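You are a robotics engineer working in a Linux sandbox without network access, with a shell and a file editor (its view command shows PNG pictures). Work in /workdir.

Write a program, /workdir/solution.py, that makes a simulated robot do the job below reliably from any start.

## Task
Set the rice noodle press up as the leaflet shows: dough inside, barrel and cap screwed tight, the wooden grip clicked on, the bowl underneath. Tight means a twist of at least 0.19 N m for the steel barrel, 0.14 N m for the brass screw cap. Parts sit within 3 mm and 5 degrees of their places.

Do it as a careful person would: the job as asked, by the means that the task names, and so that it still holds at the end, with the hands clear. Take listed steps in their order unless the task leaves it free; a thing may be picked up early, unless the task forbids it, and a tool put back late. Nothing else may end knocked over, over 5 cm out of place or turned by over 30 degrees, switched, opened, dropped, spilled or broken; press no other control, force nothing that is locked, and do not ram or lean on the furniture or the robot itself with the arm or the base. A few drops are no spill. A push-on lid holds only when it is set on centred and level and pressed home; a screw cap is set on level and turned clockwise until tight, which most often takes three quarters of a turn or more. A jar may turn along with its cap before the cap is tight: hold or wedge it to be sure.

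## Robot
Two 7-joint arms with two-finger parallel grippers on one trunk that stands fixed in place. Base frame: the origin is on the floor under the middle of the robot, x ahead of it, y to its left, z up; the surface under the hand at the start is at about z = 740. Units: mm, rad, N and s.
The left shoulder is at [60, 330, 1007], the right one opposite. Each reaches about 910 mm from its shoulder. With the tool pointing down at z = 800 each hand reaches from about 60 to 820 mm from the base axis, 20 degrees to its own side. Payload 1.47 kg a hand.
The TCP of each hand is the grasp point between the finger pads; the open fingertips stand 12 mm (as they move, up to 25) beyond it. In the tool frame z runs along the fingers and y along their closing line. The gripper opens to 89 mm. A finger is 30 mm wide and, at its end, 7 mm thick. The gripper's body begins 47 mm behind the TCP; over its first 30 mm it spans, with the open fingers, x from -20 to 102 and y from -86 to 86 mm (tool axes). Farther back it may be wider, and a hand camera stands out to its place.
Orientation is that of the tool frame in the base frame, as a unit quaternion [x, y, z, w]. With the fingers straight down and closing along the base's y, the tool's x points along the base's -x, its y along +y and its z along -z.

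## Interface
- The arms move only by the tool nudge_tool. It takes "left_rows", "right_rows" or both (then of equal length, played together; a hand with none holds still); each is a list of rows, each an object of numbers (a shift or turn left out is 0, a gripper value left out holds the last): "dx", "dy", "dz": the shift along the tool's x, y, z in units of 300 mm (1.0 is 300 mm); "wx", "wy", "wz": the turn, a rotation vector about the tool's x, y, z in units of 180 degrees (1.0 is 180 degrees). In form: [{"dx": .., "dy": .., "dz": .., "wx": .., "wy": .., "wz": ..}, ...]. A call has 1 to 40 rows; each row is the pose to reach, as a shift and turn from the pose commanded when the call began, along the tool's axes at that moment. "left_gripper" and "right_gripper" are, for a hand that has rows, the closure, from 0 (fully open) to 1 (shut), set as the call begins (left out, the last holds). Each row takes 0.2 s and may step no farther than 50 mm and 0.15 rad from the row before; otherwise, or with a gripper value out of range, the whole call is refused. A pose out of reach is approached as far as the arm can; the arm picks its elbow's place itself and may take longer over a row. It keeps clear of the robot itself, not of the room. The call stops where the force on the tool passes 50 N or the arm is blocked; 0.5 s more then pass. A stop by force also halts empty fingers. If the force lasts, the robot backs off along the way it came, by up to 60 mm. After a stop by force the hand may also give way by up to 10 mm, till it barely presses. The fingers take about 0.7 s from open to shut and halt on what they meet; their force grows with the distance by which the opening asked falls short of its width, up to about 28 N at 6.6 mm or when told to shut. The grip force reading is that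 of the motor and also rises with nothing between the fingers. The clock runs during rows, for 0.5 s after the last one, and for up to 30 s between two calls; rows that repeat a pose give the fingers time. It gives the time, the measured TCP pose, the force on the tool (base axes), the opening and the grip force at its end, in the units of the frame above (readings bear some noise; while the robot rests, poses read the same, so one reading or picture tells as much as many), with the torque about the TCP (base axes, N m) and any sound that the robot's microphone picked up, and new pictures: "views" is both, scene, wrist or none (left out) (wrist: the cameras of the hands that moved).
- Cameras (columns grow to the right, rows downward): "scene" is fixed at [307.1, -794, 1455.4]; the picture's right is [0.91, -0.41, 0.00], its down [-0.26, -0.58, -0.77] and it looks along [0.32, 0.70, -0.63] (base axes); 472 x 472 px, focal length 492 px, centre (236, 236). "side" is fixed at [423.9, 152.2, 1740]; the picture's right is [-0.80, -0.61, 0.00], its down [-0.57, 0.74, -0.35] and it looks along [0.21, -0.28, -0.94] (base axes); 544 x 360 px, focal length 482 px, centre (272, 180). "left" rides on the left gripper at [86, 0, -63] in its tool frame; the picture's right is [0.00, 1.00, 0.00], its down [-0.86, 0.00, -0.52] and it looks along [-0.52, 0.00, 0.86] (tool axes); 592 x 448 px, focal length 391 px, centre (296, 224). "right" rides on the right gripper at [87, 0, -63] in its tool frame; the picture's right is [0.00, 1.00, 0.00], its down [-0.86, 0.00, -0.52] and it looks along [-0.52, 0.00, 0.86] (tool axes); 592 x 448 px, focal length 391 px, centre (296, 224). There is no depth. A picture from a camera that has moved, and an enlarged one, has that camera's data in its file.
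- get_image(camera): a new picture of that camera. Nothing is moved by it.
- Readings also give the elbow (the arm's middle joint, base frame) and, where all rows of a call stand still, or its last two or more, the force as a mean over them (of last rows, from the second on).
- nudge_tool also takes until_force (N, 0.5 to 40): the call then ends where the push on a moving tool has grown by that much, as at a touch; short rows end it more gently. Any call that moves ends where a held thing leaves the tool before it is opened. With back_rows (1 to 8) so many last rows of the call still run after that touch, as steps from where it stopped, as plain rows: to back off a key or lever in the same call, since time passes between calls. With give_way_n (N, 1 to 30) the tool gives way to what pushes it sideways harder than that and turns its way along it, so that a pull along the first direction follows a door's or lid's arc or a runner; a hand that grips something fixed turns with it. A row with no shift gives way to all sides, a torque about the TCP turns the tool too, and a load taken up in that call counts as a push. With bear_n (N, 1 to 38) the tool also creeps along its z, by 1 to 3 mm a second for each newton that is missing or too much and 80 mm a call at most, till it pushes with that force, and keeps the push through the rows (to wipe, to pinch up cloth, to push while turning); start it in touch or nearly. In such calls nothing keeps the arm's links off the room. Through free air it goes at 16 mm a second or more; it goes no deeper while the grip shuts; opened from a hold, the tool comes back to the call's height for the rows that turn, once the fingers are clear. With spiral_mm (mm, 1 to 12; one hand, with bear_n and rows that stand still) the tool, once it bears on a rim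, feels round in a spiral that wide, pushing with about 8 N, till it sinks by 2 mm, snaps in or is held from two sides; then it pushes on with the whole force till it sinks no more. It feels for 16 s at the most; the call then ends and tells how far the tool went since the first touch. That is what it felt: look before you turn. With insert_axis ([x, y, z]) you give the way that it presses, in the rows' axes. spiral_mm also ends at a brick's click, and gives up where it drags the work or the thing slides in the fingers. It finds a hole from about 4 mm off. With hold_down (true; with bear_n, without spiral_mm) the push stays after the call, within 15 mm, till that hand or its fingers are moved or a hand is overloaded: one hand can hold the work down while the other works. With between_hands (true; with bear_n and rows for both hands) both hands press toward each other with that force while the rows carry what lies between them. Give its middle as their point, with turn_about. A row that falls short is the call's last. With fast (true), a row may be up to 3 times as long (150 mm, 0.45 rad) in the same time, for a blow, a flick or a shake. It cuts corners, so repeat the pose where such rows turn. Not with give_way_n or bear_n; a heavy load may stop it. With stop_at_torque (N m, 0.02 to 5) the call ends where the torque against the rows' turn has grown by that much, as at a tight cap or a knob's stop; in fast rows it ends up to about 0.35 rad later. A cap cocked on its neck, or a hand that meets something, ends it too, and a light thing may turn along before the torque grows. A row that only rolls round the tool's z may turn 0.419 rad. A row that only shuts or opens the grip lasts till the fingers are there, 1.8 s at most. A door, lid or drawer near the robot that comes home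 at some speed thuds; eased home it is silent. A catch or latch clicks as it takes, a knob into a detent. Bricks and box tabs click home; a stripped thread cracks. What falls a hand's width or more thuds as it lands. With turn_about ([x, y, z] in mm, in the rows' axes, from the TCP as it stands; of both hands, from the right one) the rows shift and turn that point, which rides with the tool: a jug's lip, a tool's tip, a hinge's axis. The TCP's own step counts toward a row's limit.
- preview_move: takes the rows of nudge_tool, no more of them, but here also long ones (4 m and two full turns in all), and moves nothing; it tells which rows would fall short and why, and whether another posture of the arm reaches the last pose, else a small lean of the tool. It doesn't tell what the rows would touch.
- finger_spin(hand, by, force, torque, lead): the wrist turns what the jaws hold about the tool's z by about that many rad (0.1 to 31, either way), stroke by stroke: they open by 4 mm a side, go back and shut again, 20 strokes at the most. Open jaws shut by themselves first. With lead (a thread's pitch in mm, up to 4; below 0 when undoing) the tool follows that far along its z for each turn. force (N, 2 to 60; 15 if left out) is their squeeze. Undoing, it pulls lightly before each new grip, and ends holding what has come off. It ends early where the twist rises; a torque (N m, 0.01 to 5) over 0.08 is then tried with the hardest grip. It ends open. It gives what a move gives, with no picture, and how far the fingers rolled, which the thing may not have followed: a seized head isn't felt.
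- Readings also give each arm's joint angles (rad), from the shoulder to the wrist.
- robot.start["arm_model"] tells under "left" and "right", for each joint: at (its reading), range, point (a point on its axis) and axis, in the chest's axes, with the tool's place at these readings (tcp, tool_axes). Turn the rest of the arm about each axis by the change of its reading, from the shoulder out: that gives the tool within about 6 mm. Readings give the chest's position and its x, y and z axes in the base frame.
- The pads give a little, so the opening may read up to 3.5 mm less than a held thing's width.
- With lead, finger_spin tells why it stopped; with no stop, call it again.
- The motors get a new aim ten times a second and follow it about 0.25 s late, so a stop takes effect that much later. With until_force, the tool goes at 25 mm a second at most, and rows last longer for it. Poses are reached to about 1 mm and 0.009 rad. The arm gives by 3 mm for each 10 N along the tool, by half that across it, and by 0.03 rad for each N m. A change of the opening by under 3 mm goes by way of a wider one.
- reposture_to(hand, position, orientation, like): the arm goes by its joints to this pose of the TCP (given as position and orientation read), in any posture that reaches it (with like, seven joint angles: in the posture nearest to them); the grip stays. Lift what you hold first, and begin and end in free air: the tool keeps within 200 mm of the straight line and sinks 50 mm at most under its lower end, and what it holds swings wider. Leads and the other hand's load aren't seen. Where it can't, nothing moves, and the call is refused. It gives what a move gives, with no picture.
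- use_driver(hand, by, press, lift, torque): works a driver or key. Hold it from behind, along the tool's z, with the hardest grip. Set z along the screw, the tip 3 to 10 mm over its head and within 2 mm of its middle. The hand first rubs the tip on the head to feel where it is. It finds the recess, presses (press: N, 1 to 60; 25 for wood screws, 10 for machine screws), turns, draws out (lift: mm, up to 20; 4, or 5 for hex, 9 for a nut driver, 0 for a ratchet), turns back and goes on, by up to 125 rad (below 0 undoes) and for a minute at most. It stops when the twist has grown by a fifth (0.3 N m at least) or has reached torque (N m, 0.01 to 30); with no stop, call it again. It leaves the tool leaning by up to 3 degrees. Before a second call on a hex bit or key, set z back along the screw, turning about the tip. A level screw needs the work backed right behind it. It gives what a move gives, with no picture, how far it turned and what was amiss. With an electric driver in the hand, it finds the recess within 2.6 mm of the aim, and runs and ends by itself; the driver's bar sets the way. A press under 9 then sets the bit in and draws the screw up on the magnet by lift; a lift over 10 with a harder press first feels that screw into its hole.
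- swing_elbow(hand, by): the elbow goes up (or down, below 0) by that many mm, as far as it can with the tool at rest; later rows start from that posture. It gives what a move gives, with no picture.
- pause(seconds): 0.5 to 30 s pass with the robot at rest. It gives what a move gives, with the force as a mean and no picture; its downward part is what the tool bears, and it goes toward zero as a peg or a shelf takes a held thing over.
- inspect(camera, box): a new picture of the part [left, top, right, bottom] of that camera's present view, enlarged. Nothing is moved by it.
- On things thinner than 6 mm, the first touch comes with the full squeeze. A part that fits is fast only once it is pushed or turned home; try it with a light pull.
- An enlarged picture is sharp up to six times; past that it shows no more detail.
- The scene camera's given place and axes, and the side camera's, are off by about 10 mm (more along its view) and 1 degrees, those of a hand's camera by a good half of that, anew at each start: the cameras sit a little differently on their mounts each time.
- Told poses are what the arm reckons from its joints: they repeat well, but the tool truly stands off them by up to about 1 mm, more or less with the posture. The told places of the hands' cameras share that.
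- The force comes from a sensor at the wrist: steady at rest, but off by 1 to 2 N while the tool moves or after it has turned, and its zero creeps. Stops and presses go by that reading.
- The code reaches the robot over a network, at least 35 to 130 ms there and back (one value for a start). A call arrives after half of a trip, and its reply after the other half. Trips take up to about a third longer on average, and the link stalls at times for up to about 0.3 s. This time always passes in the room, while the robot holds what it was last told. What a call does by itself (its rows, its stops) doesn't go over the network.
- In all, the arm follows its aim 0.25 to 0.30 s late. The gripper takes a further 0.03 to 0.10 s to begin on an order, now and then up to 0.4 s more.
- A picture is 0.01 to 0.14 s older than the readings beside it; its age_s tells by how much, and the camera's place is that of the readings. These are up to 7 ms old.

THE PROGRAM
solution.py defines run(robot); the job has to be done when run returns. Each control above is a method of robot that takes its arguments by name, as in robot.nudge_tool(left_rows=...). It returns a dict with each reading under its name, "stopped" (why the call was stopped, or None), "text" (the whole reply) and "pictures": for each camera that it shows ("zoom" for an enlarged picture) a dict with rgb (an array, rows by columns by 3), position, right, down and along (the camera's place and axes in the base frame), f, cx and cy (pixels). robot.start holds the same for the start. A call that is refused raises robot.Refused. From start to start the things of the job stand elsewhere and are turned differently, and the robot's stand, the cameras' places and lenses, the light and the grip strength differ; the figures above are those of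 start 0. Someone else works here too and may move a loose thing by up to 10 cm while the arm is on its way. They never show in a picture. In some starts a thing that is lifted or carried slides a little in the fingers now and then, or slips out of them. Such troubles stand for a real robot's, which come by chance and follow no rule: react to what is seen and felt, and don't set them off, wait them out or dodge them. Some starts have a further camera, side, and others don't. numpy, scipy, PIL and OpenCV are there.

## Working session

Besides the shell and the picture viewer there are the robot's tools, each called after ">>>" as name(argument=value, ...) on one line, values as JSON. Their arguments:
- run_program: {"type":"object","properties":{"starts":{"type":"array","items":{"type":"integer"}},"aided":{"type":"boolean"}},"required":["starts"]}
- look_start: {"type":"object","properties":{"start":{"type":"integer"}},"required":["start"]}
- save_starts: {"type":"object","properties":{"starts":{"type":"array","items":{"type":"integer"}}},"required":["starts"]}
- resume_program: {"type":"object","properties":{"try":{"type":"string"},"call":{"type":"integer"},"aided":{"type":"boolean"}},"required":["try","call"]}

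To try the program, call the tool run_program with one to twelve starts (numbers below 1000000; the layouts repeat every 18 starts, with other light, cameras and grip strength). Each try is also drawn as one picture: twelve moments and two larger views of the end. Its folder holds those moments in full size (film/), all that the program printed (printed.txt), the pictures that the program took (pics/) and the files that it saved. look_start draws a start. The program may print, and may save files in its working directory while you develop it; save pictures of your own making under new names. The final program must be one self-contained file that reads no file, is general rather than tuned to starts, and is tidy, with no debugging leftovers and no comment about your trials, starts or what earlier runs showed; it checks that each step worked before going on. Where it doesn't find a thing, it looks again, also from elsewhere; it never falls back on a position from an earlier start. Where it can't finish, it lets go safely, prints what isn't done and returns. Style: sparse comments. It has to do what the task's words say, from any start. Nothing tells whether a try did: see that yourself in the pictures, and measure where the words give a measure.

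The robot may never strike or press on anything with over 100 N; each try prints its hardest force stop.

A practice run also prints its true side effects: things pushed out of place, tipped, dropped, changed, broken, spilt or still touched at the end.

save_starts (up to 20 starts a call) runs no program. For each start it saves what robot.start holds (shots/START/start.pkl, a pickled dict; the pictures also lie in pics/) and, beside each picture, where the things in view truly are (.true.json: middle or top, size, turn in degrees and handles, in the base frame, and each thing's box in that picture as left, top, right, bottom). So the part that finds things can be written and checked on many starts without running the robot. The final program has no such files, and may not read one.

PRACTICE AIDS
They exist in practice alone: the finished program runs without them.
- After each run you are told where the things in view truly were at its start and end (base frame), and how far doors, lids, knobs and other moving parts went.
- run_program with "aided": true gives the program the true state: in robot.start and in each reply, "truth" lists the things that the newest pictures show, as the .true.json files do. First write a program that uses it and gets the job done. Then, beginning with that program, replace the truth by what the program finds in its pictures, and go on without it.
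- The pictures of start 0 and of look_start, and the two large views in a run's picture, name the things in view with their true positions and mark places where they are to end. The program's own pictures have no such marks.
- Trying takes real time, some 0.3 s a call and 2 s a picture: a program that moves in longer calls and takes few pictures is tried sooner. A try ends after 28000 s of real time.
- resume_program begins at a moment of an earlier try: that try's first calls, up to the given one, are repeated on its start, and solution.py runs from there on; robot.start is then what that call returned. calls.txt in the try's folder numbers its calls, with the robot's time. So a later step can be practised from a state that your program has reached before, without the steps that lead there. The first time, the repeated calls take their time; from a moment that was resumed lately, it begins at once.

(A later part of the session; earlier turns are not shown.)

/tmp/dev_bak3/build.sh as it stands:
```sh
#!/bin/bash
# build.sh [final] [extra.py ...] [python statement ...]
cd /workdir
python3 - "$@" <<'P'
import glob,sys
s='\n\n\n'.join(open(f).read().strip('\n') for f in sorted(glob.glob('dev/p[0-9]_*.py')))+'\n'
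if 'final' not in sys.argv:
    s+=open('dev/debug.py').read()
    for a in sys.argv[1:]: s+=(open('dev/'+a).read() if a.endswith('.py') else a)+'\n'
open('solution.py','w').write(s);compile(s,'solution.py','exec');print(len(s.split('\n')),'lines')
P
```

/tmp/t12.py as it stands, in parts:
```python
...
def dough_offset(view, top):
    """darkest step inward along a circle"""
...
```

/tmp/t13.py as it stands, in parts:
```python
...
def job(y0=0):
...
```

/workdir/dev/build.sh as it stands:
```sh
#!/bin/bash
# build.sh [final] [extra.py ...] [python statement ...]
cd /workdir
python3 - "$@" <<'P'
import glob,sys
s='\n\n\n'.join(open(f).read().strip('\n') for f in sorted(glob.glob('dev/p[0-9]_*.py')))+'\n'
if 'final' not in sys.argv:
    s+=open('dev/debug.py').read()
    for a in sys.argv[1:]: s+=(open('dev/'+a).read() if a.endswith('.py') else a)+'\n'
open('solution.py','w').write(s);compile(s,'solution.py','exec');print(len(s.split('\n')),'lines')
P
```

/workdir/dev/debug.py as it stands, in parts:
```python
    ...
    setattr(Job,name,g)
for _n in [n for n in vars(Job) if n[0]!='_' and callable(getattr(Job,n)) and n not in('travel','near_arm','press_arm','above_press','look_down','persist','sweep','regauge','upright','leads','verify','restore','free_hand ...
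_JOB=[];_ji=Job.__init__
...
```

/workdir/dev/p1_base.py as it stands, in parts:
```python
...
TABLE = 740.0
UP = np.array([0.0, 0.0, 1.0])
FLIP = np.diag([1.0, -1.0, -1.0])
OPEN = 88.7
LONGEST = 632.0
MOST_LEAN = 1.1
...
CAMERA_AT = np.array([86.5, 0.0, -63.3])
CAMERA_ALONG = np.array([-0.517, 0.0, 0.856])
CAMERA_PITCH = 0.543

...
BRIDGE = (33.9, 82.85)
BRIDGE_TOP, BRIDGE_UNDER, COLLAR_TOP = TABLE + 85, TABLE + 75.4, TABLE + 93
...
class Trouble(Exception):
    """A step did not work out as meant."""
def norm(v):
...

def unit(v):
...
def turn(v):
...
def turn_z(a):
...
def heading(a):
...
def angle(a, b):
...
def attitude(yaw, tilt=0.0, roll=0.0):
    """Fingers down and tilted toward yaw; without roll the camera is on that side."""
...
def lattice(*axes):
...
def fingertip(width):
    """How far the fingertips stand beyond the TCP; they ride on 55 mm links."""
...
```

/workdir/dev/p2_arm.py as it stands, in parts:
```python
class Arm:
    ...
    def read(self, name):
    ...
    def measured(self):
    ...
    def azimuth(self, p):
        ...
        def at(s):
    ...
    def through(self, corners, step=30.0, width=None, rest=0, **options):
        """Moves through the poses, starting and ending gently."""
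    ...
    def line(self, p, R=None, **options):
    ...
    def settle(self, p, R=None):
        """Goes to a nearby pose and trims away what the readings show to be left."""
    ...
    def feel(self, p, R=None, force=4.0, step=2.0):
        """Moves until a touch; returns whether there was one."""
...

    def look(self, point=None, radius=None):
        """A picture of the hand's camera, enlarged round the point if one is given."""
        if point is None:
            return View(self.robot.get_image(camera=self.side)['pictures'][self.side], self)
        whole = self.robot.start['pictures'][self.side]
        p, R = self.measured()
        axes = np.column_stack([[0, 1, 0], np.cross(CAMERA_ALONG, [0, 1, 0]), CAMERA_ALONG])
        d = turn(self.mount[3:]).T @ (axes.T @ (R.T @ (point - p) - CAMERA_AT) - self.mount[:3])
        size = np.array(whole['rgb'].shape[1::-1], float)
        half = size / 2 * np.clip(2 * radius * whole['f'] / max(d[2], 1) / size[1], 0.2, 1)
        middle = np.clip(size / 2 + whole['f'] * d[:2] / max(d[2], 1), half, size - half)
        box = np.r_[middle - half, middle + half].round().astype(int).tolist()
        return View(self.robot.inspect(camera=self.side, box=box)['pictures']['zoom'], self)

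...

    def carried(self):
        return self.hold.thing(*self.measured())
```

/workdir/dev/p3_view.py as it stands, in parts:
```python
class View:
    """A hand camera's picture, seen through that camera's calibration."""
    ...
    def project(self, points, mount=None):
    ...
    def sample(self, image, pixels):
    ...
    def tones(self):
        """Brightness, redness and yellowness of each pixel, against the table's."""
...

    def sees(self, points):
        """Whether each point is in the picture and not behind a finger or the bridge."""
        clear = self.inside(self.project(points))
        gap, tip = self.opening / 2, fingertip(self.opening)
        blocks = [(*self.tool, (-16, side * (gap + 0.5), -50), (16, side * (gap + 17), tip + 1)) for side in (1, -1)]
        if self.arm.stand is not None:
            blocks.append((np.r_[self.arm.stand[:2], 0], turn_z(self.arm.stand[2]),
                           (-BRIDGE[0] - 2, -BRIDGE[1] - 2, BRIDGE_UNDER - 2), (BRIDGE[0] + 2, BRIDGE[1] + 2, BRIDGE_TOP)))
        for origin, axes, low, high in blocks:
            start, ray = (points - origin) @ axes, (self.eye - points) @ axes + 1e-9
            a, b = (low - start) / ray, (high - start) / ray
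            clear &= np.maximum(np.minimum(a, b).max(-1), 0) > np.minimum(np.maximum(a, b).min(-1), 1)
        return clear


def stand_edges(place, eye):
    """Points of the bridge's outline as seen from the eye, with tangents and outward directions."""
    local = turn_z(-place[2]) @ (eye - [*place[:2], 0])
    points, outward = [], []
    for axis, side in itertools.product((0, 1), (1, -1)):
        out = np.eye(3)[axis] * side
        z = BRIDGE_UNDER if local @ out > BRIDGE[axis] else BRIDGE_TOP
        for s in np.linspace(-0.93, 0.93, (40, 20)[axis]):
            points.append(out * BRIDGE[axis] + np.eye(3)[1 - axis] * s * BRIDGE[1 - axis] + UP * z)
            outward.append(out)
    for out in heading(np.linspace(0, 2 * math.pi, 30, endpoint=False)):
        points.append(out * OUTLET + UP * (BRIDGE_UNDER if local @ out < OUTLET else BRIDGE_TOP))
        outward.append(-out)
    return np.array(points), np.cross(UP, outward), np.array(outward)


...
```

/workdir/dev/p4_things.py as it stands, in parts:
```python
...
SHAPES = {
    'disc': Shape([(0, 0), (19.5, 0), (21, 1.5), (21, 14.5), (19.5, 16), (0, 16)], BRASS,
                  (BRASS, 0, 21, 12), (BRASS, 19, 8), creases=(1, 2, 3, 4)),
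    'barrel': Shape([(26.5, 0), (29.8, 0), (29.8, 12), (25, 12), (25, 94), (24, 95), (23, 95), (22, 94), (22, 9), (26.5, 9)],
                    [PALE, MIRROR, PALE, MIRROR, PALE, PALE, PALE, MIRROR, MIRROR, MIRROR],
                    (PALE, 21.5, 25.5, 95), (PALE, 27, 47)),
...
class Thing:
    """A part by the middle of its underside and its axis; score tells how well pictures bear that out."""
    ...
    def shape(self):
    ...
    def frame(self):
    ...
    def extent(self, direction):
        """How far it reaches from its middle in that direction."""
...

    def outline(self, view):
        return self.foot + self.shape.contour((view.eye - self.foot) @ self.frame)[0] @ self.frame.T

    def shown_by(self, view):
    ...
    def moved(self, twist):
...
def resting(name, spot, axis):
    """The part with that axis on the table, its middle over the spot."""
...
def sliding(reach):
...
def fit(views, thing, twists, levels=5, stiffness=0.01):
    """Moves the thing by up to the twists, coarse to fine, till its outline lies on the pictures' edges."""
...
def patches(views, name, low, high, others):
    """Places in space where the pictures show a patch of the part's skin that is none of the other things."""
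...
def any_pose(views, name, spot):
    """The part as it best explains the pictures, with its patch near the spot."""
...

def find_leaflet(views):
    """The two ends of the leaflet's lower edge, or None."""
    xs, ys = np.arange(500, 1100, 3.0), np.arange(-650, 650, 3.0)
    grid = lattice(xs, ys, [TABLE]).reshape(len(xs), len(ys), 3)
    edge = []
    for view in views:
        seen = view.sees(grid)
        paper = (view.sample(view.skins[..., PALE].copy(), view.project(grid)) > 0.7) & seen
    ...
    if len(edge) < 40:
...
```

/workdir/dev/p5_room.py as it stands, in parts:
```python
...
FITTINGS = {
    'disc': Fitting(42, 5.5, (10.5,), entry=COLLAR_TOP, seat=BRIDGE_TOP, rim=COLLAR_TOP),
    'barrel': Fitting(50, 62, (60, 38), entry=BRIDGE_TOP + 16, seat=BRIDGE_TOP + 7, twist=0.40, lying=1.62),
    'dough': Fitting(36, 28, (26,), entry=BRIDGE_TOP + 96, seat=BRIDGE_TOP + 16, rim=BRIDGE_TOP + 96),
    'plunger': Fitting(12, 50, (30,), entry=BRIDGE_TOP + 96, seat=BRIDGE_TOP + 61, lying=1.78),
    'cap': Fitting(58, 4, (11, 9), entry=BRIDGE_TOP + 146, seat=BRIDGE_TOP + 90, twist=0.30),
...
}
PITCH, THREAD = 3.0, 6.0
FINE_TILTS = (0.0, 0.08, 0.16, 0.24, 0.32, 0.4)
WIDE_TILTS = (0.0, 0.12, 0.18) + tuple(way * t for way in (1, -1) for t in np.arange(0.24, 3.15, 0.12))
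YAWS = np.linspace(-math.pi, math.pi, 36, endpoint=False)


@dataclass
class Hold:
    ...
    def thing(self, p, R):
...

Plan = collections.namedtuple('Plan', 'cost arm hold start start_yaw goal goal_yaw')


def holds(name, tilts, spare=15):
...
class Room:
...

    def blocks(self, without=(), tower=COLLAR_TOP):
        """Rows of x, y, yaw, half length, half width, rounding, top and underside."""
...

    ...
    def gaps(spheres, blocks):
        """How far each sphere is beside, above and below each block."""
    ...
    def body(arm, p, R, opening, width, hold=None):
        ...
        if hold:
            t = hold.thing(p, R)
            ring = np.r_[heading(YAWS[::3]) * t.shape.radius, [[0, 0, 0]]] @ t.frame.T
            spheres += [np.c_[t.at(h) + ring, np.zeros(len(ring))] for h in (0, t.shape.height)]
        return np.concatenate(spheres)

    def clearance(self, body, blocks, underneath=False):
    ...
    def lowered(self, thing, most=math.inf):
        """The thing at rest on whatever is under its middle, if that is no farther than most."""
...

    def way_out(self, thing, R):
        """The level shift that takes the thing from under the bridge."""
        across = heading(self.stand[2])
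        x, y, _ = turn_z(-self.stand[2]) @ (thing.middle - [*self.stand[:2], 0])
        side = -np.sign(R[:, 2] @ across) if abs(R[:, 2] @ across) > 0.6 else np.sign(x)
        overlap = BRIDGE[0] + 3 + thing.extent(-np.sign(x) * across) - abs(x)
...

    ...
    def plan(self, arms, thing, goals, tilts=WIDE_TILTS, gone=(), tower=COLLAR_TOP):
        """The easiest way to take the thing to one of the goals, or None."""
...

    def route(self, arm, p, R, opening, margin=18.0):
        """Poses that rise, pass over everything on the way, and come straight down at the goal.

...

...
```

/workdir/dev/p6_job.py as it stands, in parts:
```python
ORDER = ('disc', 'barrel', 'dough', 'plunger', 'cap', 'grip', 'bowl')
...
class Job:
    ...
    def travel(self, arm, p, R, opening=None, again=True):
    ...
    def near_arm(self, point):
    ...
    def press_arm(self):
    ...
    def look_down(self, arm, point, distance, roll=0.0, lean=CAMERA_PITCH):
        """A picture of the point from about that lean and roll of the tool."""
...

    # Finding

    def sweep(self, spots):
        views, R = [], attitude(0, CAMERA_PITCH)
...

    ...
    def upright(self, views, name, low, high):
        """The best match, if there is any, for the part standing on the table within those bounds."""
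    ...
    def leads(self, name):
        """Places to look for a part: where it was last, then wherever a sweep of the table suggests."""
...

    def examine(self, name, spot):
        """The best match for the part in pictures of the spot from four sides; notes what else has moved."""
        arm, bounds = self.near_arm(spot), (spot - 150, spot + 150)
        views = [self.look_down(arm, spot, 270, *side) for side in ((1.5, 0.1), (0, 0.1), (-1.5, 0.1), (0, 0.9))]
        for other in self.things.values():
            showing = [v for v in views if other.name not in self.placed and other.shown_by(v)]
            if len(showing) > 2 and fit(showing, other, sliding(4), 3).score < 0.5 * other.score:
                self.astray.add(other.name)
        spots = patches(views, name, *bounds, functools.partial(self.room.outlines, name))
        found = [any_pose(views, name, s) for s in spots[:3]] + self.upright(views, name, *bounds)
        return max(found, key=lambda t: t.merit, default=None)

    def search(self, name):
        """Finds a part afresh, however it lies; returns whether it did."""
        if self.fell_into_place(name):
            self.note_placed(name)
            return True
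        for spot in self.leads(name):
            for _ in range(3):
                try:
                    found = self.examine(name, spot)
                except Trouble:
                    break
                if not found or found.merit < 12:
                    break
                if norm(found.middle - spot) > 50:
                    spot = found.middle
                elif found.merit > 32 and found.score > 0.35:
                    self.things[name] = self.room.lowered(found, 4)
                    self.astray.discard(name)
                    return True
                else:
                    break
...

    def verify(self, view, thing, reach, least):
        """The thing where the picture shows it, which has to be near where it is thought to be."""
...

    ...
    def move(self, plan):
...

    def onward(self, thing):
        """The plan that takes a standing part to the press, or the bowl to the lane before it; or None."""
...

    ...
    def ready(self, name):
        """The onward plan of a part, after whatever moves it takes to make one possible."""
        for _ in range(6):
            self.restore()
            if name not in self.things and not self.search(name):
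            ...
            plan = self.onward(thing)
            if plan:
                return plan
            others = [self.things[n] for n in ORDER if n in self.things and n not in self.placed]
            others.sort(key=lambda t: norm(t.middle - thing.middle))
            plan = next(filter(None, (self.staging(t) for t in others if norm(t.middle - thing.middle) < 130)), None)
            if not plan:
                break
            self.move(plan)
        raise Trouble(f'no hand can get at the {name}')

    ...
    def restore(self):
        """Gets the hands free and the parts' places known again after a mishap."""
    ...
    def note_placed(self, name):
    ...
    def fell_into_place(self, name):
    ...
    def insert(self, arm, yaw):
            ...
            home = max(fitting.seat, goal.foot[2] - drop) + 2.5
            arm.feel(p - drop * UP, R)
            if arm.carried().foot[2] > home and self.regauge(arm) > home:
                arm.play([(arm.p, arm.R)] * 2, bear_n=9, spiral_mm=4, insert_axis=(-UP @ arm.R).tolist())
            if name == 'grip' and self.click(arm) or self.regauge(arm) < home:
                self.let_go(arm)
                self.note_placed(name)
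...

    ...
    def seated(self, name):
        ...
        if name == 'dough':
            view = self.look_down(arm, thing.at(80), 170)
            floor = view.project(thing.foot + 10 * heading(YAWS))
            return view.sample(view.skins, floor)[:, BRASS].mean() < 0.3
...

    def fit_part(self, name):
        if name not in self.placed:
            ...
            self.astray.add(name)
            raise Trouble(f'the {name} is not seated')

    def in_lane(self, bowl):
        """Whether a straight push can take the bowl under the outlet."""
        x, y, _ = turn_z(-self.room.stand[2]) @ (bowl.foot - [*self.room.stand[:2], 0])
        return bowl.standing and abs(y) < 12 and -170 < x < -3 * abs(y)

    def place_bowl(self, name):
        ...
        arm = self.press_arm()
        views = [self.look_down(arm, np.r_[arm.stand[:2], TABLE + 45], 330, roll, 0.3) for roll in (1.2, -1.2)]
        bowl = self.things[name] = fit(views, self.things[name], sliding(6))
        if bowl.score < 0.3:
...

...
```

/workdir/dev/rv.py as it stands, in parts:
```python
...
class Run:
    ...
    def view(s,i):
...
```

```bash
cd /workdir/dev; python3 - <<'E'
def sub(f,a,b,n=1):
    s=open(f).read();assert s.count(a)==n,(f,a,s.count(a));open(f,'w').write(s.replace(a,b))
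def between(f,a,b,new):
    s=open(f).read();i=s.index(a);j=s.index(b,i);open(f,'w').write(s[:i]+new+s[j:])

# the camera's calibrated place, for aiming too
between('p2_arm.py','    def look(self','    def carried','''    def camera(self):
        """The camera's place and axes in the tool's frame."""
        return CAMERA_AT + CAMERA_AXES @ self.mount[:3], CAMERA_AXES @ turn(self.mount[3:])

    def aim(self, point, distance, R):
        """The TCP's place from which the camera looks at the point."""
        eye, axes = self.camera()
        return point - R @ (eye + distance * axes[:, 2])

    def look(self, point=None, radius=None):
        """A picture of the hand's camera, enlarged round the point if one is given."""
        if point is None:
            return View(self.robot.get_image(camera=self.side)['pictures'][self.side], self)
        whole = self.robot.start['pictures'][self.side]
        (p, R), (eye, axes) = self.measured(), self.camera()
        d = ((point - p) @ R - eye) @ axes
        size = np.array(whole['rgb'].shape[1::-1], float)
        half = size / 2 * np.clip(2 * radius * whole['f'] / max(d[2], 1) / size[1], 0.2, 1)
        middle = np.clip(size / 2 + whole['f'] * d[:2] / max(d[2], 1), half, size - half)
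        box = np.r_[middle - half, middle + half].round().astype(int).tolist()
        return View(self.robot.inspect(camera=self.side, box=box)['pictures']['zoom'], self)

''')
sub('p1_base.py','''CAMERA_ALONG = np.array([-0.517, 0.0, 0.856])
''','''CAMERA_AXES = np.array([[0.0, 1.0, 0.0], [-0.856, 0.0, -0.517], [-0.517, 0.0, 0.856]]).T
''')

between('p3_view.py','    def sees(self','def stand_edges','''    def sees(self, points):
        """Whether each point is in the picture and not behind a finger or the bridge."""
        clear = self.inside(self.project(points))
        gap, tip = self.opening / 2, fingertip(self.opening)
        for side in (1, -1):
            clear &= past_box(self.eye, points, *self.tool, (-16, side * (gap + 0.5), -50), (16, side * (gap + 17), tip + 1))
        return clear if self.arm.stand is None else clear & past_bridge(self.eye, points, self.arm.stand)


def past_box(eye, points, origin, axes, low, high):
    """Whether the line of sight to each point misses a box."""
    start, ray = (points - origin) @ axes, (eye - points) @ axes + 1e-9
    a, b = (low - start) / ray, (high - start) / ray
    return np.maximum(np.minimum(a, b).max(-1), 0) > np.minimum(np.maximum(a, b).min(-1), 1)


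def past_bridge(eye, points, place):
    x, y = BRIDGE[0] + 2, BRIDGE[1] + 2
    return past_box(eye, points, np.r_[place[:2], 0], turn_z(place[2]), (-x, -y, BRIDGE_UNDER - 2), (x, y, BRIDGE_TOP))


''')

sub('p4_things.py','''    def outline(self, view):''','''    def hull(self):
        """Points of the cylinder that encloses it."""
        ring = np.r_[heading(YAWS[::3]) * self.shape.radius, [[0, 0, 0]]] @ self.frame.T
        return np.r_[self.foot + ring, self.at(self.shape.height) + ring]

    def outline(self, view):''')
sub('p4_things.py','''def find_leaflet(''','''def dough_offset(view, shoulder):
    """How far off the barrel's axis the dough's dark top shows against the bore."""
    offsets, light = lattice(*[np.arange(-5, 5.1, 0.25)] * 2, [0]), view.tones[..., 0].copy()
    inside, outside = (view.sample(light, view.project(shoulder + offsets[:, None] + r * heading(YAWS)))
                       for r in SHAPES['dough'].radius + np.array([-0.6, 0.6]))
    return offsets[np.tanh((outside - inside) * 4).mean(1).argmax()]


def find_leaflet(''')
sub('p5_room.py','YAWS = np.linspace(-math.pi, math.pi, 36, endpoint=False)\n','')
sub('p1_base.py','OPEN = 88.7\n','YAWS = np.linspace(-math.pi, math.pi, 36, endpoint=False)\nOPEN = 88.7\n')
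sub('p5_room.py','''            t = hold.thing(p, R)
            ring = np.r_[heading(YAWS[::3]) * t.shape.radius, [[0, 0, 0]]] @ t.frame.T
            spheres += [np.c_[t.at(h) + ring, np.zeros(len(ring))] for h in (0, t.shape.height)]
''','''            spheres.append(np.pad(hold.thing(p, R).hull(), ((0, 0), (0, 1))))
''')
sub('p5_room.py',"Plan = collections.namedtuple('Plan', 'cost arm hold start start_yaw goal goal_yaw')\n","Plan = collections.namedtuple('Plan', 'cost arm hold start start_yaw goal goal_yaw')\nStroke = collections.namedtuple('Stroke', 'worth arm R entry start end exit drags')\n")
sub('p5_room.py','''    def way_out(self''','''    def bears(self, thing):
        """Whether there is something for the thing to rest on."""
        beside, tops = self.beside(thing.middle, [thing.name])
        under = (beside < thing.shape.radius) & (tops > thing.bottom - 8) & (tops < thing.middle[2] + 5)
        return thing.bottom < TABLE + 8 or under.any()

    def way_out(self''')
sub('p5_room.py','''    def route(self''','''    def passes(self, arm, p, R, blocks, underneath=True):
        """Whether the shut hand can be there."""
        return arm.effort(p, R) < math.inf and self.clearance(self.body(arm, p, R, 0, 0), blocks, underneath) > 2

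    def mouth(self, arm, p, R, blocks):
        """The nearest place level with p from which the shut hand can go straight up; or None."""
        for back in np.arange(0, 130, 10):
            place = p - back * unit(R[:, 2] * [1, 1, 0])
            if self.passes(arm, place, R, blocks, underneath=False):
                return place
            if not self.passes(arm, place, R, blocks):
                break
        return None

    def gains(self, thing, way, arms):
        """How much easier to get at the thing is after each 10 mm that it can slide that way."""
        blocks, hull = self.blocks([thing.name]), np.pad(thing.hull(), ((0, 0), (0, 1)))
        ease = []
        for shift in np.arange(0, 130, 10)[:, None] * way:
            if len(ease) > 1 and np.max(self.gaps(hull + [*shift, 0], blocks), 0).min() < 1:
                break
            beside, tops = self.beside(thing.middle + shift, [thing.name])
            far = min(norm(thing.middle + shift - arm.shoulder) for arm in arms)
            ease.append(np.min(beside[tops > TABLE + 10], initial=70) - 0.2 * max(far - 600, 0))
        return np.array(ease) - ease[0]

    def stroke(self, arms, thing):
        """The best stroke of the shut fingers to push a thing into the open, or drag it by its top; or None."""
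        others, everything = self.blocks([thing.name]), self.blocks()
        flat = thing.name != 'bowl' and abs(thing.axis[2]) > 0.97 and thing.top < BRIDGE_UNDER
        best = Stroke(3, *[None] * 7)
        for way in heading(YAWS[::3]):
            gains = self.gains(thing, way, arms)
            for arm, drags, yaw, lean, roll in itertools.product(
                    arms, range(1 + flat), np.arange(-2, 3) * 0.6, (0.1, 0.35, 0.6, 0.85, 1.08), np.arange(-2, 3) * 0.8):
                R = attitude(arm.azimuth(thing.middle) + yaw, lean, roll)
                corners = lattice((-15, 15), (-7, 7), [fingertip(0)]) @ R.T
                toe = corners[corners[:, 2] < corners[:, 2].min() + 3].mean(0)
                if drags:
                    start = np.r_[thing.middle[:2], thing.top + 6] + 0.55 * thing.shape.radius * way - toe
                else:
                    start = np.r_[thing.middle[:2], TABLE + 5 - toe[2]] - (corners.mean(0) * [1, 1, 0])
                    start -= way * (thing.extent(-way) + 5 + ((corners - corners.mean(0)) @ way).max())
                cost = 2 * arm.effort(start, R) + 20 * sum(a is arm and norm(start - p) < 25 for a, p, _ in self.failed)
                if gains.max() - cost < best.worth or not self.passes(arm, start, R, everything):
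                    continue
                steps = 0
                while steps < gains.argmax() and self.passes(arm, start + 10 * (steps + 1) * way, R, others):
                    steps += 1
                worth, end = gains[steps - (not drags and steps > 0)] - cost, start + 10 * steps * way
                if worth > best.worth:
                    entry, leave = self.mouth(arm, start, R, everything), self.mouth(arm, end, R, others)
                    if entry is not None and leave is not None:
                        best = Stroke(worth, arm, R, entry, start, end, leave, drags)
        return best if best.arm else None

    def route(self''')

between('p6_job.py','    # Finding','    def sweep','''    def look_round(self, arm, point, count, radius=25):
        """Pictures of the point from different sides that the bridge leaves open."""
        blocks, around, options = self.room.blocks(), point + radius * heading(YAWS), []
        for yaw, lean, roll in itertools.product((-0.7, 0, 0.7), np.arange(-3, 12, 2) / 10.1, np.arange(-4, 5) / 2):
            R = attitude(arm.azimuth(point) + yaw, lean, roll)
            for distance in (270, 330, 390):
                p = arm.aim(point, distance, R)
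                effort, along = arm.effort(p, R), R @ CAMERA_AXES[:, 2]
                if effort < math.inf and self.room.clearance(self.room.body(arm, p, R, OPEN, OPEN), blocks) > 20:
                    seen = past_bridge(point - distance * along, around, self.room.stand).mean()
                    options.append((effort / 2 + distance / 50 + 4 * max(along[2] + 0.75, 0) - 10 * seen, yaw - roll, along, p, R))
                    break
        if not options:
            raise Trouble(f'the {arm.side} camera cannot get a view')
        chosen, views = [], []
        for _ in range(count):
            chosen.append(min(options, key=lambda o: o[0] + sum(8 * max(0.75 - angle(o[2], c[2]), 0) for c in chosen)))
        for *_, p, R in sorted(chosen, key=lambda c: c[1]):
            self.travel(arm, p, R, OPEN)
            views.append(arm.look())
        return views

    # Finding

''')
between('p6_job.py','    def examine','    def verify','''    def examine(self, name, spot):
        """The best match for the part in pictures of the spot from four sides; notes what else has moved."""
        views, bounds = self.look_round(self.near_arm(spot), spot, 4), (spot - 150, spot + 150)
        found = self.upright(views, name, *bounds)
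        for other in self.things.values():
            showing = [v for v in views if other.name not in self.placed and other.shown_by(v)]
            if other.name == name:
                found.append(fit(views, other, sliding(10)))
            elif len(showing) > 2 and fit(showing, other, sliding(4), 3).score < 0.5 * other.score:
                self.astray.add(other.name)
        spots = patches(views, name, *bounds, functools.partial(self.room.outlines, name))
        found += [any_pose(views, name, s) for s in spots[:3]]
        return max(filter(self.room.bears, found), key=lambda t: t.merit, default=None)

    def search(self, name):
        """Finds a part afresh, however it lies; returns whether it did."""
        self.astray.discard(name)
        if self.fell_into_place(name):
            self.note_placed(name)
            return True
        for spot in self.leads(name):
            with contextlib.suppress(Trouble):
                found = self.examine(name, spot)
                if found and found.merit > 12 and norm(found.middle - spot) > (100 if found.merit > 45 else 50):
                    found = self.examine(name, found.middle)
                if found and found.merit > 20 and found.score > (0.35 if found.merit > 32 else 0.75):
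                    self.things[name] = self.room.lowered(found, 4)
                    return True
        self.things.pop(name, None)
        return False

''')
sub('p6_job.py','''    def onward(self''','''    def drag(self, arm, shift):
        """Presses the shut fingers lightly on what is just below them, and slides it."""
        above = arm.p
        if arm.feel(above - 14 * UP):
            arm.line(arm.p - 1.5 * UP)
            arm.line(arm.p + shift, step=min(norm(shift) / 4, 6), rest=1)
        arm.line(above + shift, step=4)

    def shove(self, thing):
        """Slides a thing that no hand can grip into the open."""
        stroke = self.room.stroke(self.arms, thing)
        if not stroke:
            raise Trouble(f'no hand can get at the {thing.name}')
        arm, R = stroke.arm, stroke.R
        self.room.failed.append((arm, stroke.start, R))
        self.astray.add(thing.name)
        self.travel(arm, stroke.entry + 50 * UP, R, 0)
        if any(arm.feel(p, R, force=8, step=5) for p in (stroke.entry, stroke.start)):
            arm.line(stroke.entry + 3 * UP, R, step=10)
        elif stroke.drags:
            self.drag(arm, stroke.end - stroke.start)
            arm.line(stroke.exit, R, step=10)
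        else:
            blocked = arm.feel(stroke.end, R, force=10, step=4)
            arm.through([(p, R) for p in ([stroke.start, stroke.entry] if blocked else [stroke.exit])], step=10)
        self.things[thing.name] = replace(thing, foot=thing.foot + stroke.end - stroke.start)

    def onward(self''')
sub('p6_job.py','''            if not plan:
                break
            self.move(plan)
''','''            if plan:
                self.move(plan)
            else:
                self.shove(thing)
''')
sub('p6_job.py','''            view = self.look_down(arm, thing.at(80), 170)
''','''            view = self.look_down(arm, thing.at(42), 110)
''')
sub('p6_job.py','''    def fit_part(self''','''    def centre_dough(self):
        """The dough drops the last of its way and may land off the middle; the fingertips slide it back."""
        arm = self.press_arm()
        dough = Thing('dough', np.r_[arm.stand[:2], FITTINGS['dough'].seat], UP)
        for _ in range(4):
            offset = dough_offset(self.look_down(arm, dough.at(42), 110), dough.at(42))
            if norm(offset) < 1.3:
                break
            p, R = dough.at(dough.shape.height + fingertip(0)) + 0.4 * offset, attitude(arm.azimuth(dough.foot))
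            self.travel(arm, p + 55 * UP, R, 0)
            arm.settle(p + 45 * UP, R)
            if not arm.feel(p + 6 * UP, R, step=4):
                self.drag(arm, -0.85 * offset)
            arm.line(p + 55 * UP, R, step=12)

    def fit_part(self''')
sub('p6_job.py','''            raise Trouble(f'the {name} is not seated')
''','''            raise Trouble(f'the {name} is not seated')
        if name == 'dough':
            self.centre_dough()
''')
sub('p6_job.py','''            arm.feel(p - drop * UP, R)
            if arm.carried''','''            arm.feel(p - drop * UP, R)
            if arm.carried().foot[2] > home and name != 'grip':
                # A chamfer has shown the hand the way.
                arm.feel(np.r_[arm.measured()[0][:2], p[2] - drop], R, force=6)
            if arm.carried''')
sub('p6_job.py','''        views = [self.look_down(arm, np.r_[arm.stand[:2], TABLE + 45], 330, roll, 0.3) for roll in (1.2, -1.2)]
''','''        views = self.look_round(arm, np.r_[arm.stand[:2], TABLE + 45], 2, SHAPES[name].radius)
''')
sub('debug.py',"'onward','in_lane')]","'onward','in_lane','look_round')]")
E
grep -n CAMERA_ALONG p*.py; cd /workdir; cat > /tmp/t14.py <<'E'
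__name__='x';exec(open('/tmp/t13.py').read())
name=sys.argv[1];y0=float(sys.argv[2]);J=job(y0)
for n in ORDER[:ORDER.index(name)]: J.note_placed(n)
goals=[resting(name,np.array([500,y0+d,TABLE]),UP) for d in (-100,100)]
for x in range(740,619,-15):
  for y in (0,35):
    t=J.things[name]=Thing(name,np.array([x,y+y0,TABLE],float),UP);out='';t0=time.time()
    for k in range(4):
        if J.onward(t) or J.room.plan(J.arms,t,goals): out+=' OK';break
        s=J.room.stroke(J.arms,t)
        if not s: out+=' STUCK';break
        d=s.end-s.start;d=d-unit(d)*5*(not s.drags);t=J.things[name]=replace(t,foot=t.foot+d);out+=' %s%s(%d,%d)'%(s.arm.side[0],'PD'[s.drags],*t.foot[:2])
    print(name,x,y,out,'%.0fs'%(time.time()-t0),flush=True)
E
(timeout 560 python3 /tmp/t14.py disc 0 > /tmp/o1 2>&1 &  timeout 560 python3 /tmp/t14.py cap 0 > /tmp/o2 2>&1; wait); paste /tmp/o1 /tmp/o2 | expand -t 60
```

```text
disc 740 0  rD(755,-25) OK 3s                               cap 740 0  rD(755,-25) rD(755,-145) OK 7s
disc 740 35  OK 0s                                          cap 740 35  lD(740,155) OK 4s
disc 725 0  OK 0s                                           cap 725 0  rD(775,-86) OK 4s
disc 725 35  OK 0s                                          cap 725 35  lD(770,112) OK 4s
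disc 710 0  rD(770,-103) OK 4s                              cap 710 0  rD(730,-34) rD(770,-103) OK 10s
disc 710 35  lD(765,130) OK 4s                              cap 710 35  lD(770,69) OK 5s
disc 695 0  rD(746,-29) OK 6s                               cap 695 0  lD(725,51) lD(765,121) OK 9s
disc 695 35  lD(764,74) OK 6s                               cap 695 35  lD(725,35) lD(770,112) OK 9s
disc 680 0  STUCK 7s                                        cap 680 0  STUCK 6s
disc 680 35  STUCK 4s                                       cap 680 35  STUCK 5s
disc 665 0  lD(545,0) OK 4s                                 cap 665 0  rP(686,-12) rD(716,-12) rD(771,-107) OK 18s
disc 665 35  lD(545,34) OK 5s                               cap 665 35  STUCK 6s
disc 650 0  lD(530,0) OK 5s                                 cap 650 0  lD(530,0) OK 5s
disc 650 35  lD(530,34) OK 5s                               cap 650 35  lD(530,34) OK 5s
disc 635 0  rD(531,60) OK 6s                                cap 635 0  OK 2s
disc 635 35  lD(515,34) OK 5s                               cap 635 35  lD(515,34) OK 5s
disc 620 0  rD(524,-54) OK 5s                               cap 620 0  OK 2s
disc 620 35  lD(510,34) OK 5s                               cap 620 35  lD(510,34) OK 6s
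```

```bash
cd /workdir/dev; python3 - <<'E'
def sub(f,a,b,n=1):
    s=open(f).read();assert s.count(a)==n,(f,a,s.count(a));open(f,'w').write(s.replace(a,b))
def between(f,a,b,new):
    s=open(f).read();i=s.index(a);j=s.index(b,i);open(f,'w').write(s[:i]+new+s[j:])
between('p5_room.py','    def gains(self','    def route(self','''    def gains(self, thing, way, arms):
        """How much easier to get at the thing is after each step that it can slide that way."""
        blocks, hull = self.blocks([thing.name]), np.pad(thing.hull(), ((0, 0), (0, 1)))
        ease = []
        for shift in np.arange(0, 110, STEP)[:, None] * way:
            if len(ease) > 2 and np.max(self.gaps(hull + [*shift, 0], blocks), 0).min() < 1:
                break
            middle = thing.middle + shift
            beside, tops = self.beside(middle, [thing.name])
            far = min(norm(middle - arm.shoulder) for arm in arms)
            ease.append(np.min(beside[tops > TABLE + 10], initial=70) - 0.2 * max(far - 600, 0)
                        + min(abs(self.from_press(middle)[0]), BRIDGE[0]))
        return np.array(ease) - ease[0]

    def stroke(self, arms, thing):
        """The best stroke of the shut fingers to push a thing into the open, or drag it by its top; or None."""
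        others, everything = self.blocks([thing.name]), self.blocks()
        flat = thing.name != 'bowl' and abs(thing.axis[2]) > 0.97 and thing.top < BRIDGE_UNDER
        ways = [(way, self.gains(thing, way, arms)) for way in heading(YAWS[::3] + self.stand[2])]
        best = Stroke(1, *[None] * 7)
        for arm, yaw, lean, roll in itertools.product(arms, YAWS[::3], (0, 0.3, 0.6, 0.85, 1.09), np.arange(-3, 4) * 0.52):
            R = attitude(self.stand[2] + yaw, lean, roll)
            corners = lattice((-15, 15), (-7, 7), [fingertip(0)]) @ R.T
            toe, tip = corners[corners[:, 2] < corners[:, 2].min() + 3].mean(0), corners.mean(0)
            if arm.effort(thing.middle - tip, R) == math.inf:
                continue
            for (way, gains), edge in itertools.product(ways, (0, 0.5, 0.75) if flat else (0,)):
                if edge:
                    start = np.r_[thing.middle[:2], thing.top + 5] + edge * thing.shape.radius * way - toe
                    start += way * (not lean) * ((corners - tip) @ way).max() * edge
                else:
                    start = np.r_[(thing.middle - tip)[:2], TABLE + 3.5 - toe[2]]
                    start -= way * (thing.extent(-way) + STEP + ((corners - tip) @ way).max())
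                cost = 20 * edge * thing.shape.height / thing.shape.radius
                if gains.max() - cost < best.worth or not self.passes(arm, start, R, everything):
                    continue
                steps = 0
                while steps < gains.argmax() + (not edge) and self.passes(arm, start + STEP * (steps + 1) * way, R, others):
                    steps += 1
                cost += arm.effort(start, R) + 20 * sum(a is arm and norm(start - p) < 25 for a, p, _ in self.failed)
                worth, end = gains[max(steps - (not edge), 0)] - cost, start + STEP * steps * way
                if worth > best.worth:
                    entry, leave = self.mouth(arm, start, R, everything), self.mouth(arm, end, R, others)
                    if entry is not None and leave is not None:
                        best = Stroke(worth, arm, R, entry, start, end, leave, bool(edge))
        return best if best.arm else None

''')
sub('p5_room.py','PITCH, THREAD = 3.0, 6.0\n','PITCH, THREAD = 3.0, 6.0\nSTEP = 5.0\n')
sub('p5_room.py','''        x, y, _ = turn_z(-self.stand[2]) @ (thing.middle - [*self.stand[:2], 0])
''','''        x, y = self.from_press(thing.middle)
''')
sub('p5_room.py','''    def blocks(self''','''    def from_press(self, point):
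        """A point's place across and along the bridge."""
        return (point[:2] - self.stand[:2]) @ turn_z(self.stand[2])[:2, :2]

    def blocks(self''')
sub('p6_job.py','''        x, y, _ = turn_z(-self.room.stand[2]) @ (bowl.foot - [*self.room.stand[:2], 0])
''','''        x, y = self.room.from_press(bowl.foot)
''')
E
cd /workdir; sed -i 's/range(740,619,-15)/range(715,640,-10)/' /tmp/t14.py; (timeout 560 python3 /tmp/t14.py disc 0 > /tmp/o1 2>&1 &  timeout 560 python3 /tmp/t14.py cap 0 > /tmp/o2 2>&1; wait); paste /tmp/o1 /tmp/o2 | expand -t 60
```

```text
disc 715 0  lD(753,22) OK 4s                                cap 715 0  lD(753,22) STUCK 8s
disc 715 35  OK 0s                                          cap 715 35  lD(755,35) OK 5s
disc 705 0  lD(756,29) OK 4s                                cap 705 0  lD(743,22) lP(753,5) lP(753,-34) OK 12s
disc 705 35  lD(755,35) OK 4s                               cap 705 35  lD(755,35) OK 4s
disc 695 0  lD(755,34) OK 5s                                cap 695 0  lD(738,24) lP(753,0) lP(753,-35) OK 10s
disc 695 35  lD(755,35) OK 5s                               cap 695 35  lD(755,35) OK 5s
disc 685 0  lD(715,0) lD(753,22) OK 9s                      cap 685 0  lD(728,24) lP(755,-22) STUCK 11s
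disc 685 35  lD(735,35) OK 6s                               cap 685 35  lD(735,35) lP(755,0) lP(755,-39) OK 12s
disc 675 0  lD(570,0) OK 7s                                 cap 675 0  lP(685,0) lD(728,24) lP(755,-22) STUCK 18s
disc 675 35  rP(685,35) lD(735,35) OK 12s                   cap 675 35  lP(690,35) lD(740,35) lP(755,9) lP(755,-35) 17s
disc 665 0  lD(560,0) OK 7s                                 cap 665 0  lD(560,0) OK 7s
disc 665 35  lD(560,34) OK 6s                               cap 665 35  lD(560,34) OK 5s
disc 655 0  lD(550,0) OK 8s                                 cap 655 0  lD(550,0) OK 6s
disc 655 35  lD(550,34) OK 7s                               cap 655 35  lD(550,34) OK 6s
disc 645 0  lD(540,0) OK 8s                                 cap 645 0  lD(540,0) OK 7s
disc 645 35  lD(540,34) OK 7s                               cap 645 35  rD(540,34) OK 7s
```

```bash
cd /workdir/dev; python3 - <<'E'
def sub(f,a,b,n=1):
    s=open(f).read();assert s.count(a)==n,(f,a,s.count(a));open(f,'w').write(s.replace(a,b))
sub('p5_room.py','''            far = min(norm(middle - arm.shoulder) for arm in arms)
            ease.append(np.min(beside[tops > TABLE + 10], initial=70) - 0.2 * max(far - 600, 0)
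                        + min(abs(self.from_press(middle)[0]), BRIDGE[0]))
''','''            far, off = min(norm(middle - arm.shoulder) for arm in arms), self.from_press(middle)
            ease.append(np.min(beside[tops > TABLE + 10], initial=70) - 0.2 * max(far - 600, 0)
                        + min(abs(off[0]), BRIDGE[0]) + 0.5 * min(norm(off), 170))
''')
sub('p6_job.py','        for _ in range(6):\n            self.restore()','        for _ in range(8):\n            self.restore()')
E
cd /workdir; sed -i 's/range(715,640,-10)/range(745,660,-10)/' /tmp/t14.py; (timeout 560 python3 /tmp/t14.py dough 0 > /tmp/o1 2>&1 &  timeout 560 python3 /tmp/t14.py cap 0 > /tmp/o2 2>&1; wait); paste /tmp/o1 /tmp/o2 | expand -t 60; dev/build.sh
```

```text
dough 745 0  lP(762,-30) OK 3s                              cap 745 0  lD(790,77) OK 3s
dough 745 35  OK 0s                                         cap 745 35  lD(745,140) OK 3s
dough 735 0  lD(787,90) OK 3s                               cap 735 0  lD(787,90) OK 3s
dough 735 35  lD(780,112) OK 3s                             cap 735 35  lD(780,112) OK 3s
dough 725 0  lD(777,90) OK 4s                               cap 725 0  lD(777,90) OK 3s
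dough 725 35  lD(772,117) OK 4s                             cap 725 35  lD(772,117) OK 3s
dough 715 0  lD(767,90) OK 5s                               cap 715 0  rD(767,-90) OK 4s
dough 715 35  lD(767,125) OK 3s                             cap 715 35  lD(788,77) OK 3s
dough 705 0  lD(757,90) OK 4s                               cap 705 0  lD(757,90) OK 4s
dough 705 35  lD(791,84) OK 3s                              cap 705 35  lD(791,84) OK 4s
dough 695 0  lD(751,32) OK 4s                               cap 695 0  lD(738,24) lD(785,107) OK 6s
dough 695 35  lD(785,87) OK 3s                              cap 695 35  lD(780,35) OK 3s
dough 685 0  lD(735,0) lD(787,90) OK 8s                     cap 685 0  lD(728,24) lD(778,111) OK 7s
dough 685 35  lD(740,35) OK 7s                              cap 685 35  lD(735,35) lD(780,112) OK 6s
dough 675 0  STUCK 9s                                       cap 675 0  lP(685,0) lD(728,24) lD(778,111) OK 15s
dough 675 35  lP(680,35) STUCK 16s                          cap 675 35  lP(690,35) lD(740,35) lD(782,108) OK 14s
dough 665 0  lP(675,0) STUCK 26s                            cap 665 0  lD(560,0) OK 6s
dough 665 35  lP(677,42) STUCK 12s                          cap 665 35  lD(560,34) OK 6s
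1768 lines
```

>>> run_program(starts=[8,5,10,2,0,1], aided=true)

```text
start 8: the program ran to its end; ended at 1055 s after 425 calls; force stops 0; side effects: none; picture: runs/026_start8/film.png
truly, at the start (base frame, mm): brass noodle disc middle [749.0, 332.0, 748.0], turned -84.0 degrees; roll of rice dough middle [449.0, 480.0, 762.0], turned -111.0 degrees; press plunger middle [807.0, 58.0, 782.0], turned 71.0 degrees; blue-rimmed rice bowl middle [573.0, -87.0, 763.0], turned -176.0 degrees; steel barrel middle [585.0, 311.0, 787.0], turned -159.0 degrees; brass screw cap middle [598.0, 96.0, 750.0], turned 76.0 degrees; wooden palm grip middle [769.0, 178.0, 759.0], turned 171.0 degrees
truly, at the end (base frame, mm): brass noodle disc middle [650.0, 301.0, 833.0], turned -79.0 degrees; roll of rice dough middle [649.0, 300.0, 863.0], turned -117.0 degrees; press plunger middle [650.0, 300.0, 928.0], turned 99.0 degrees; blue-rimmed rice bowl middle [648.0, 300.0, 763.0], turned -104.0 degrees; steel barrel middle [650.0, 300.0, 873.0], turned -159.0 degrees; brass screw cap middle [650.0, 300.0, 919.0], turned 100.0 degrees; wooden palm grip middle [650.0, 300.0, 978.0], turned 171.0 degrees
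Not done: bowl (the bowl is not under the outlet).
t 1055 calls 424

start 5: the program ran to its end; ended at 1195 s after 441 calls; force stops 0; side effects: none; picture: runs/026_start5/film.png
truly, at the start (base frame, mm): brass noodle disc middle [582.0, 225.0, 748.0], turned 52.0 degrees; roll of rice dough middle [751.0, 111.0, 762.0], turned -161.0 degrees; press plunger middle [711.0, 19.0, 782.0], turned 146.0 degrees; blue-rimmed rice bowl middle [506.0, -373.0, 763.0], turned -175.0 degrees; steel barrel middle [696.0, 339.0, 787.0], turned 20.0 degrees; brass screw cap middle [539.0, -90.0, 750.0], turned 177.0 degrees; wooden palm grip middle [689.0, -192.0, 759.0], turned 129.0 degrees; blue dough plate middle [730.0, 210.0, 742.0], turned -90.0 degrees
truly, at the end (base frame, mm): brass noodle disc middle [649.0, 1.0, 833.0], turned 26.0 degrees; roll of rice dough middle [649.0, -1.0, 863.0], turned 167.0 degrees; press plunger middle [651.0, 0.0, 928.0], turned -155.0 degrees; blue-rimmed rice bowl middle [650.0, 0.0, 763.0], turned -173.0 degrees; steel barrel middle [650.0, 0.0, 873.0], turned -14.0 degrees; brass screw cap middle [650.0, 0.0, 919.0], turned -169.0 degrees; wooden palm grip middle [651.0, 0.0, 978.0], turned 158.0 degrees
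Not done: bowl (the bowl is not under the outlet).
t 1195 calls 441

start 10: the program ran to its end; ended at 1221 s after 454 calls; force stops 0; side effects: none; picture: runs/026_start10/film.png
truly, at the start (base frame, mm): brass noodle disc middle [790.0, 177.0, 748.0], turned 77.0 degrees; roll of rice dough middle [704.0, 54.0, 762.0], turned -3.0 degrees; press plunger middle [546.0, -103.0, 782.0], turned 17.0 degrees; blue-rimmed rice bowl middle [535.0, -346.0, 763.0], turned 160.0 degrees; steel barrel middle [555.0, 184.0, 787.0], turned -159.0 degrees; brass screw cap middle [741.0, -89.0, 750.0], turned -91.0 degrees; wooden palm grip middle [670.0, -272.0, 759.0], turned -51.0 degrees; blue dough plate middle [730.0, 260.0, 742.0], turned -90.0 degrees
truly, at the end (base frame, mm): brass noodle disc middle [650.0, 51.0, 833.0], turned 56.0 degrees; roll of rice dough middle [650.0, 51.0, 863.0], turned -32.0 degrees; press plunger middle [651.0, 51.0, 928.0], turned 37.0 degrees; blue-rimmed rice bowl middle [650.0, 49.0, 763.0], turned -150.0 degrees; steel barrel middle [650.0, 50.0, 873.0], turned -179.0 degrees; brass screw cap middle [650.0, 50.0, 919.0], turned -29.0 degrees; wooden palm grip middle [651.0, 51.0, 978.0], turned -21.0 degrees
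Not done: bowl (the bowl is not under the outlet).
t 1221 calls 453

start 2: the program ran to its end; ended at 392 s after 147 calls; force stops 0; side effects: none; picture: runs/026_start2/film.png
truly, at the start (base frame, mm): brass noodle disc middle [461.0, 244.0, 748.0], turned 25.0 degrees; roll of rice dough middle [642.0, 142.0, 758.0], turned -178.0 degrees; press plunger middle [524.0, -118.0, 782.0], turned -159.0 degrees; blue-rimmed rice bowl middle [624.0, -447.0, 763.0], turned -151.0 degrees; steel barrel middle [691.0, 334.0, 787.0], turned 164.0 degrees; brass screw cap middle [596.0, -263.0, 750.0], turned -106.0 degrees; wooden palm grip middle [917.0, -286.0, 759.0], turned -123.0 degrees; blue dough plate middle [638.0, 228.0, 742.0], turned -99.0 degrees
truly, at the end (base frame, mm): brass noodle disc middle [651.0, 1.0, 833.0], turned 4.0 degrees; roll of rice dough middle [501.0, 120.0, 762.0], turned -103.0 degrees; press plunger middle [524.0, -118.0, 782.0], turned -159.0 degrees; blue-rimmed rice bowl middle [601.0, -449.0, 763.0], turned -151.0 degrees; steel barrel middle [684.0, 227.0, 791.0], turned 156.0 degrees; brass screw cap middle [596.0, -263.0, 750.0], turned -106.0 degrees; wooden palm grip middle [500.0, -360.0, 759.0], turned -93.0 degrees
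Not done: barrel, dough, plunger, cap, grip, bowl (the barrel is not where it was).
t 392 calls 147

start 0: the program ran to its end; ended at 1166 s after 439 calls; force stops 0; side effects: none; picture: runs/026_start0/film.png
truly, at the start (base frame, mm): brass noodle disc middle [627.0, 175.0, 748.0], turned 116.0 degrees; roll of rice dough middle [578.0, 65.0, 762.0], turned -31.0 degrees; press plunger middle [763.0, -221.0, 782.0], turned 112.0 degrees; blue-rimmed rice bowl middle [719.0, -451.0, 763.0], turned 0.0 degrees; steel barrel middle [540.0, -122.0, 787.0], turned 165.0 degrees; brass screw cap middle [577.0, -393.0, 750.0], turned -145.0 degrees; wooden palm grip middle [780.0, -91.0, 759.0], turned 36.0 degrees; blue dough plate middle [684.0, 141.0, 742.0], turned -64.0 degrees
truly, at the end (base frame, mm): brass noodle disc middle [651.0, -100.0, 833.0], turned 96.0 degrees; roll of rice dough middle [651.0, -100.0, 863.0], turned -61.0 degrees; press plunger middle [651.0, -100.0, 928.0], turned 122.0 degrees; blue-rimmed rice bowl middle [649.0, -100.0, 763.0], turned -5.0 degrees; steel barrel middle [650.0, -100.0, 873.0], turned 165.0 degrees; brass screw cap middle [650.0, -100.0, 919.0], turned -115.0 degrees; wooden palm grip middle [651.0, -100.0, 978.0], turned -14.0 degrees
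Not done: bowl (the bowl is not under the outlet).
t 1166 calls 438

start 1: the program ran to its end; ended at 481 s after 193 calls; force stops 0; side effects: none; picture: runs/026_start1/film.png
truly, at the start (base frame, mm): brass noodle disc middle [602.0, 242.0, 748.0], turned -72.0 degrees; roll of rice dough middle [730.0, 234.0, 767.0], turned 62.0 degrees; press plunger middle [554.0, -176.0, 782.0], turned 103.0 degrees; blue-rimmed rice bowl middle [579.0, -435.0, 763.0], turned -19.0 degrees; steel barrel middle [714.0, 20.0, 787.0], turned -141.0 degrees; brass screw cap middle [635.0, -170.0, 750.0], turned -151.0 degrees; wooden palm grip middle [758.0, -81.0, 759.0], turned 15.0 degrees
truly, at the end (base frame, mm): brass noodle disc middle [651.0, 1.0, 833.0], turned -91.0 degrees; roll of rice dough middle [650.0, -1.0, 863.0], turned 36.0 degrees; press plunger middle [651.0, 1.0, 928.0], turned 123.0 degrees; blue-rimmed rice bowl middle [650.0, 0.0, 763.0], turned 1.0 degrees; steel barrel middle [650.0, 0.0, 873.0], turned 179.0 degrees; brass screw cap middle [650.0, 0.0, 919.0], turned -129.0 degrees; wooden palm grip middle [651.0, 1.0, 978.0], turned 35.0 degrees
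t 481 calls 193
```

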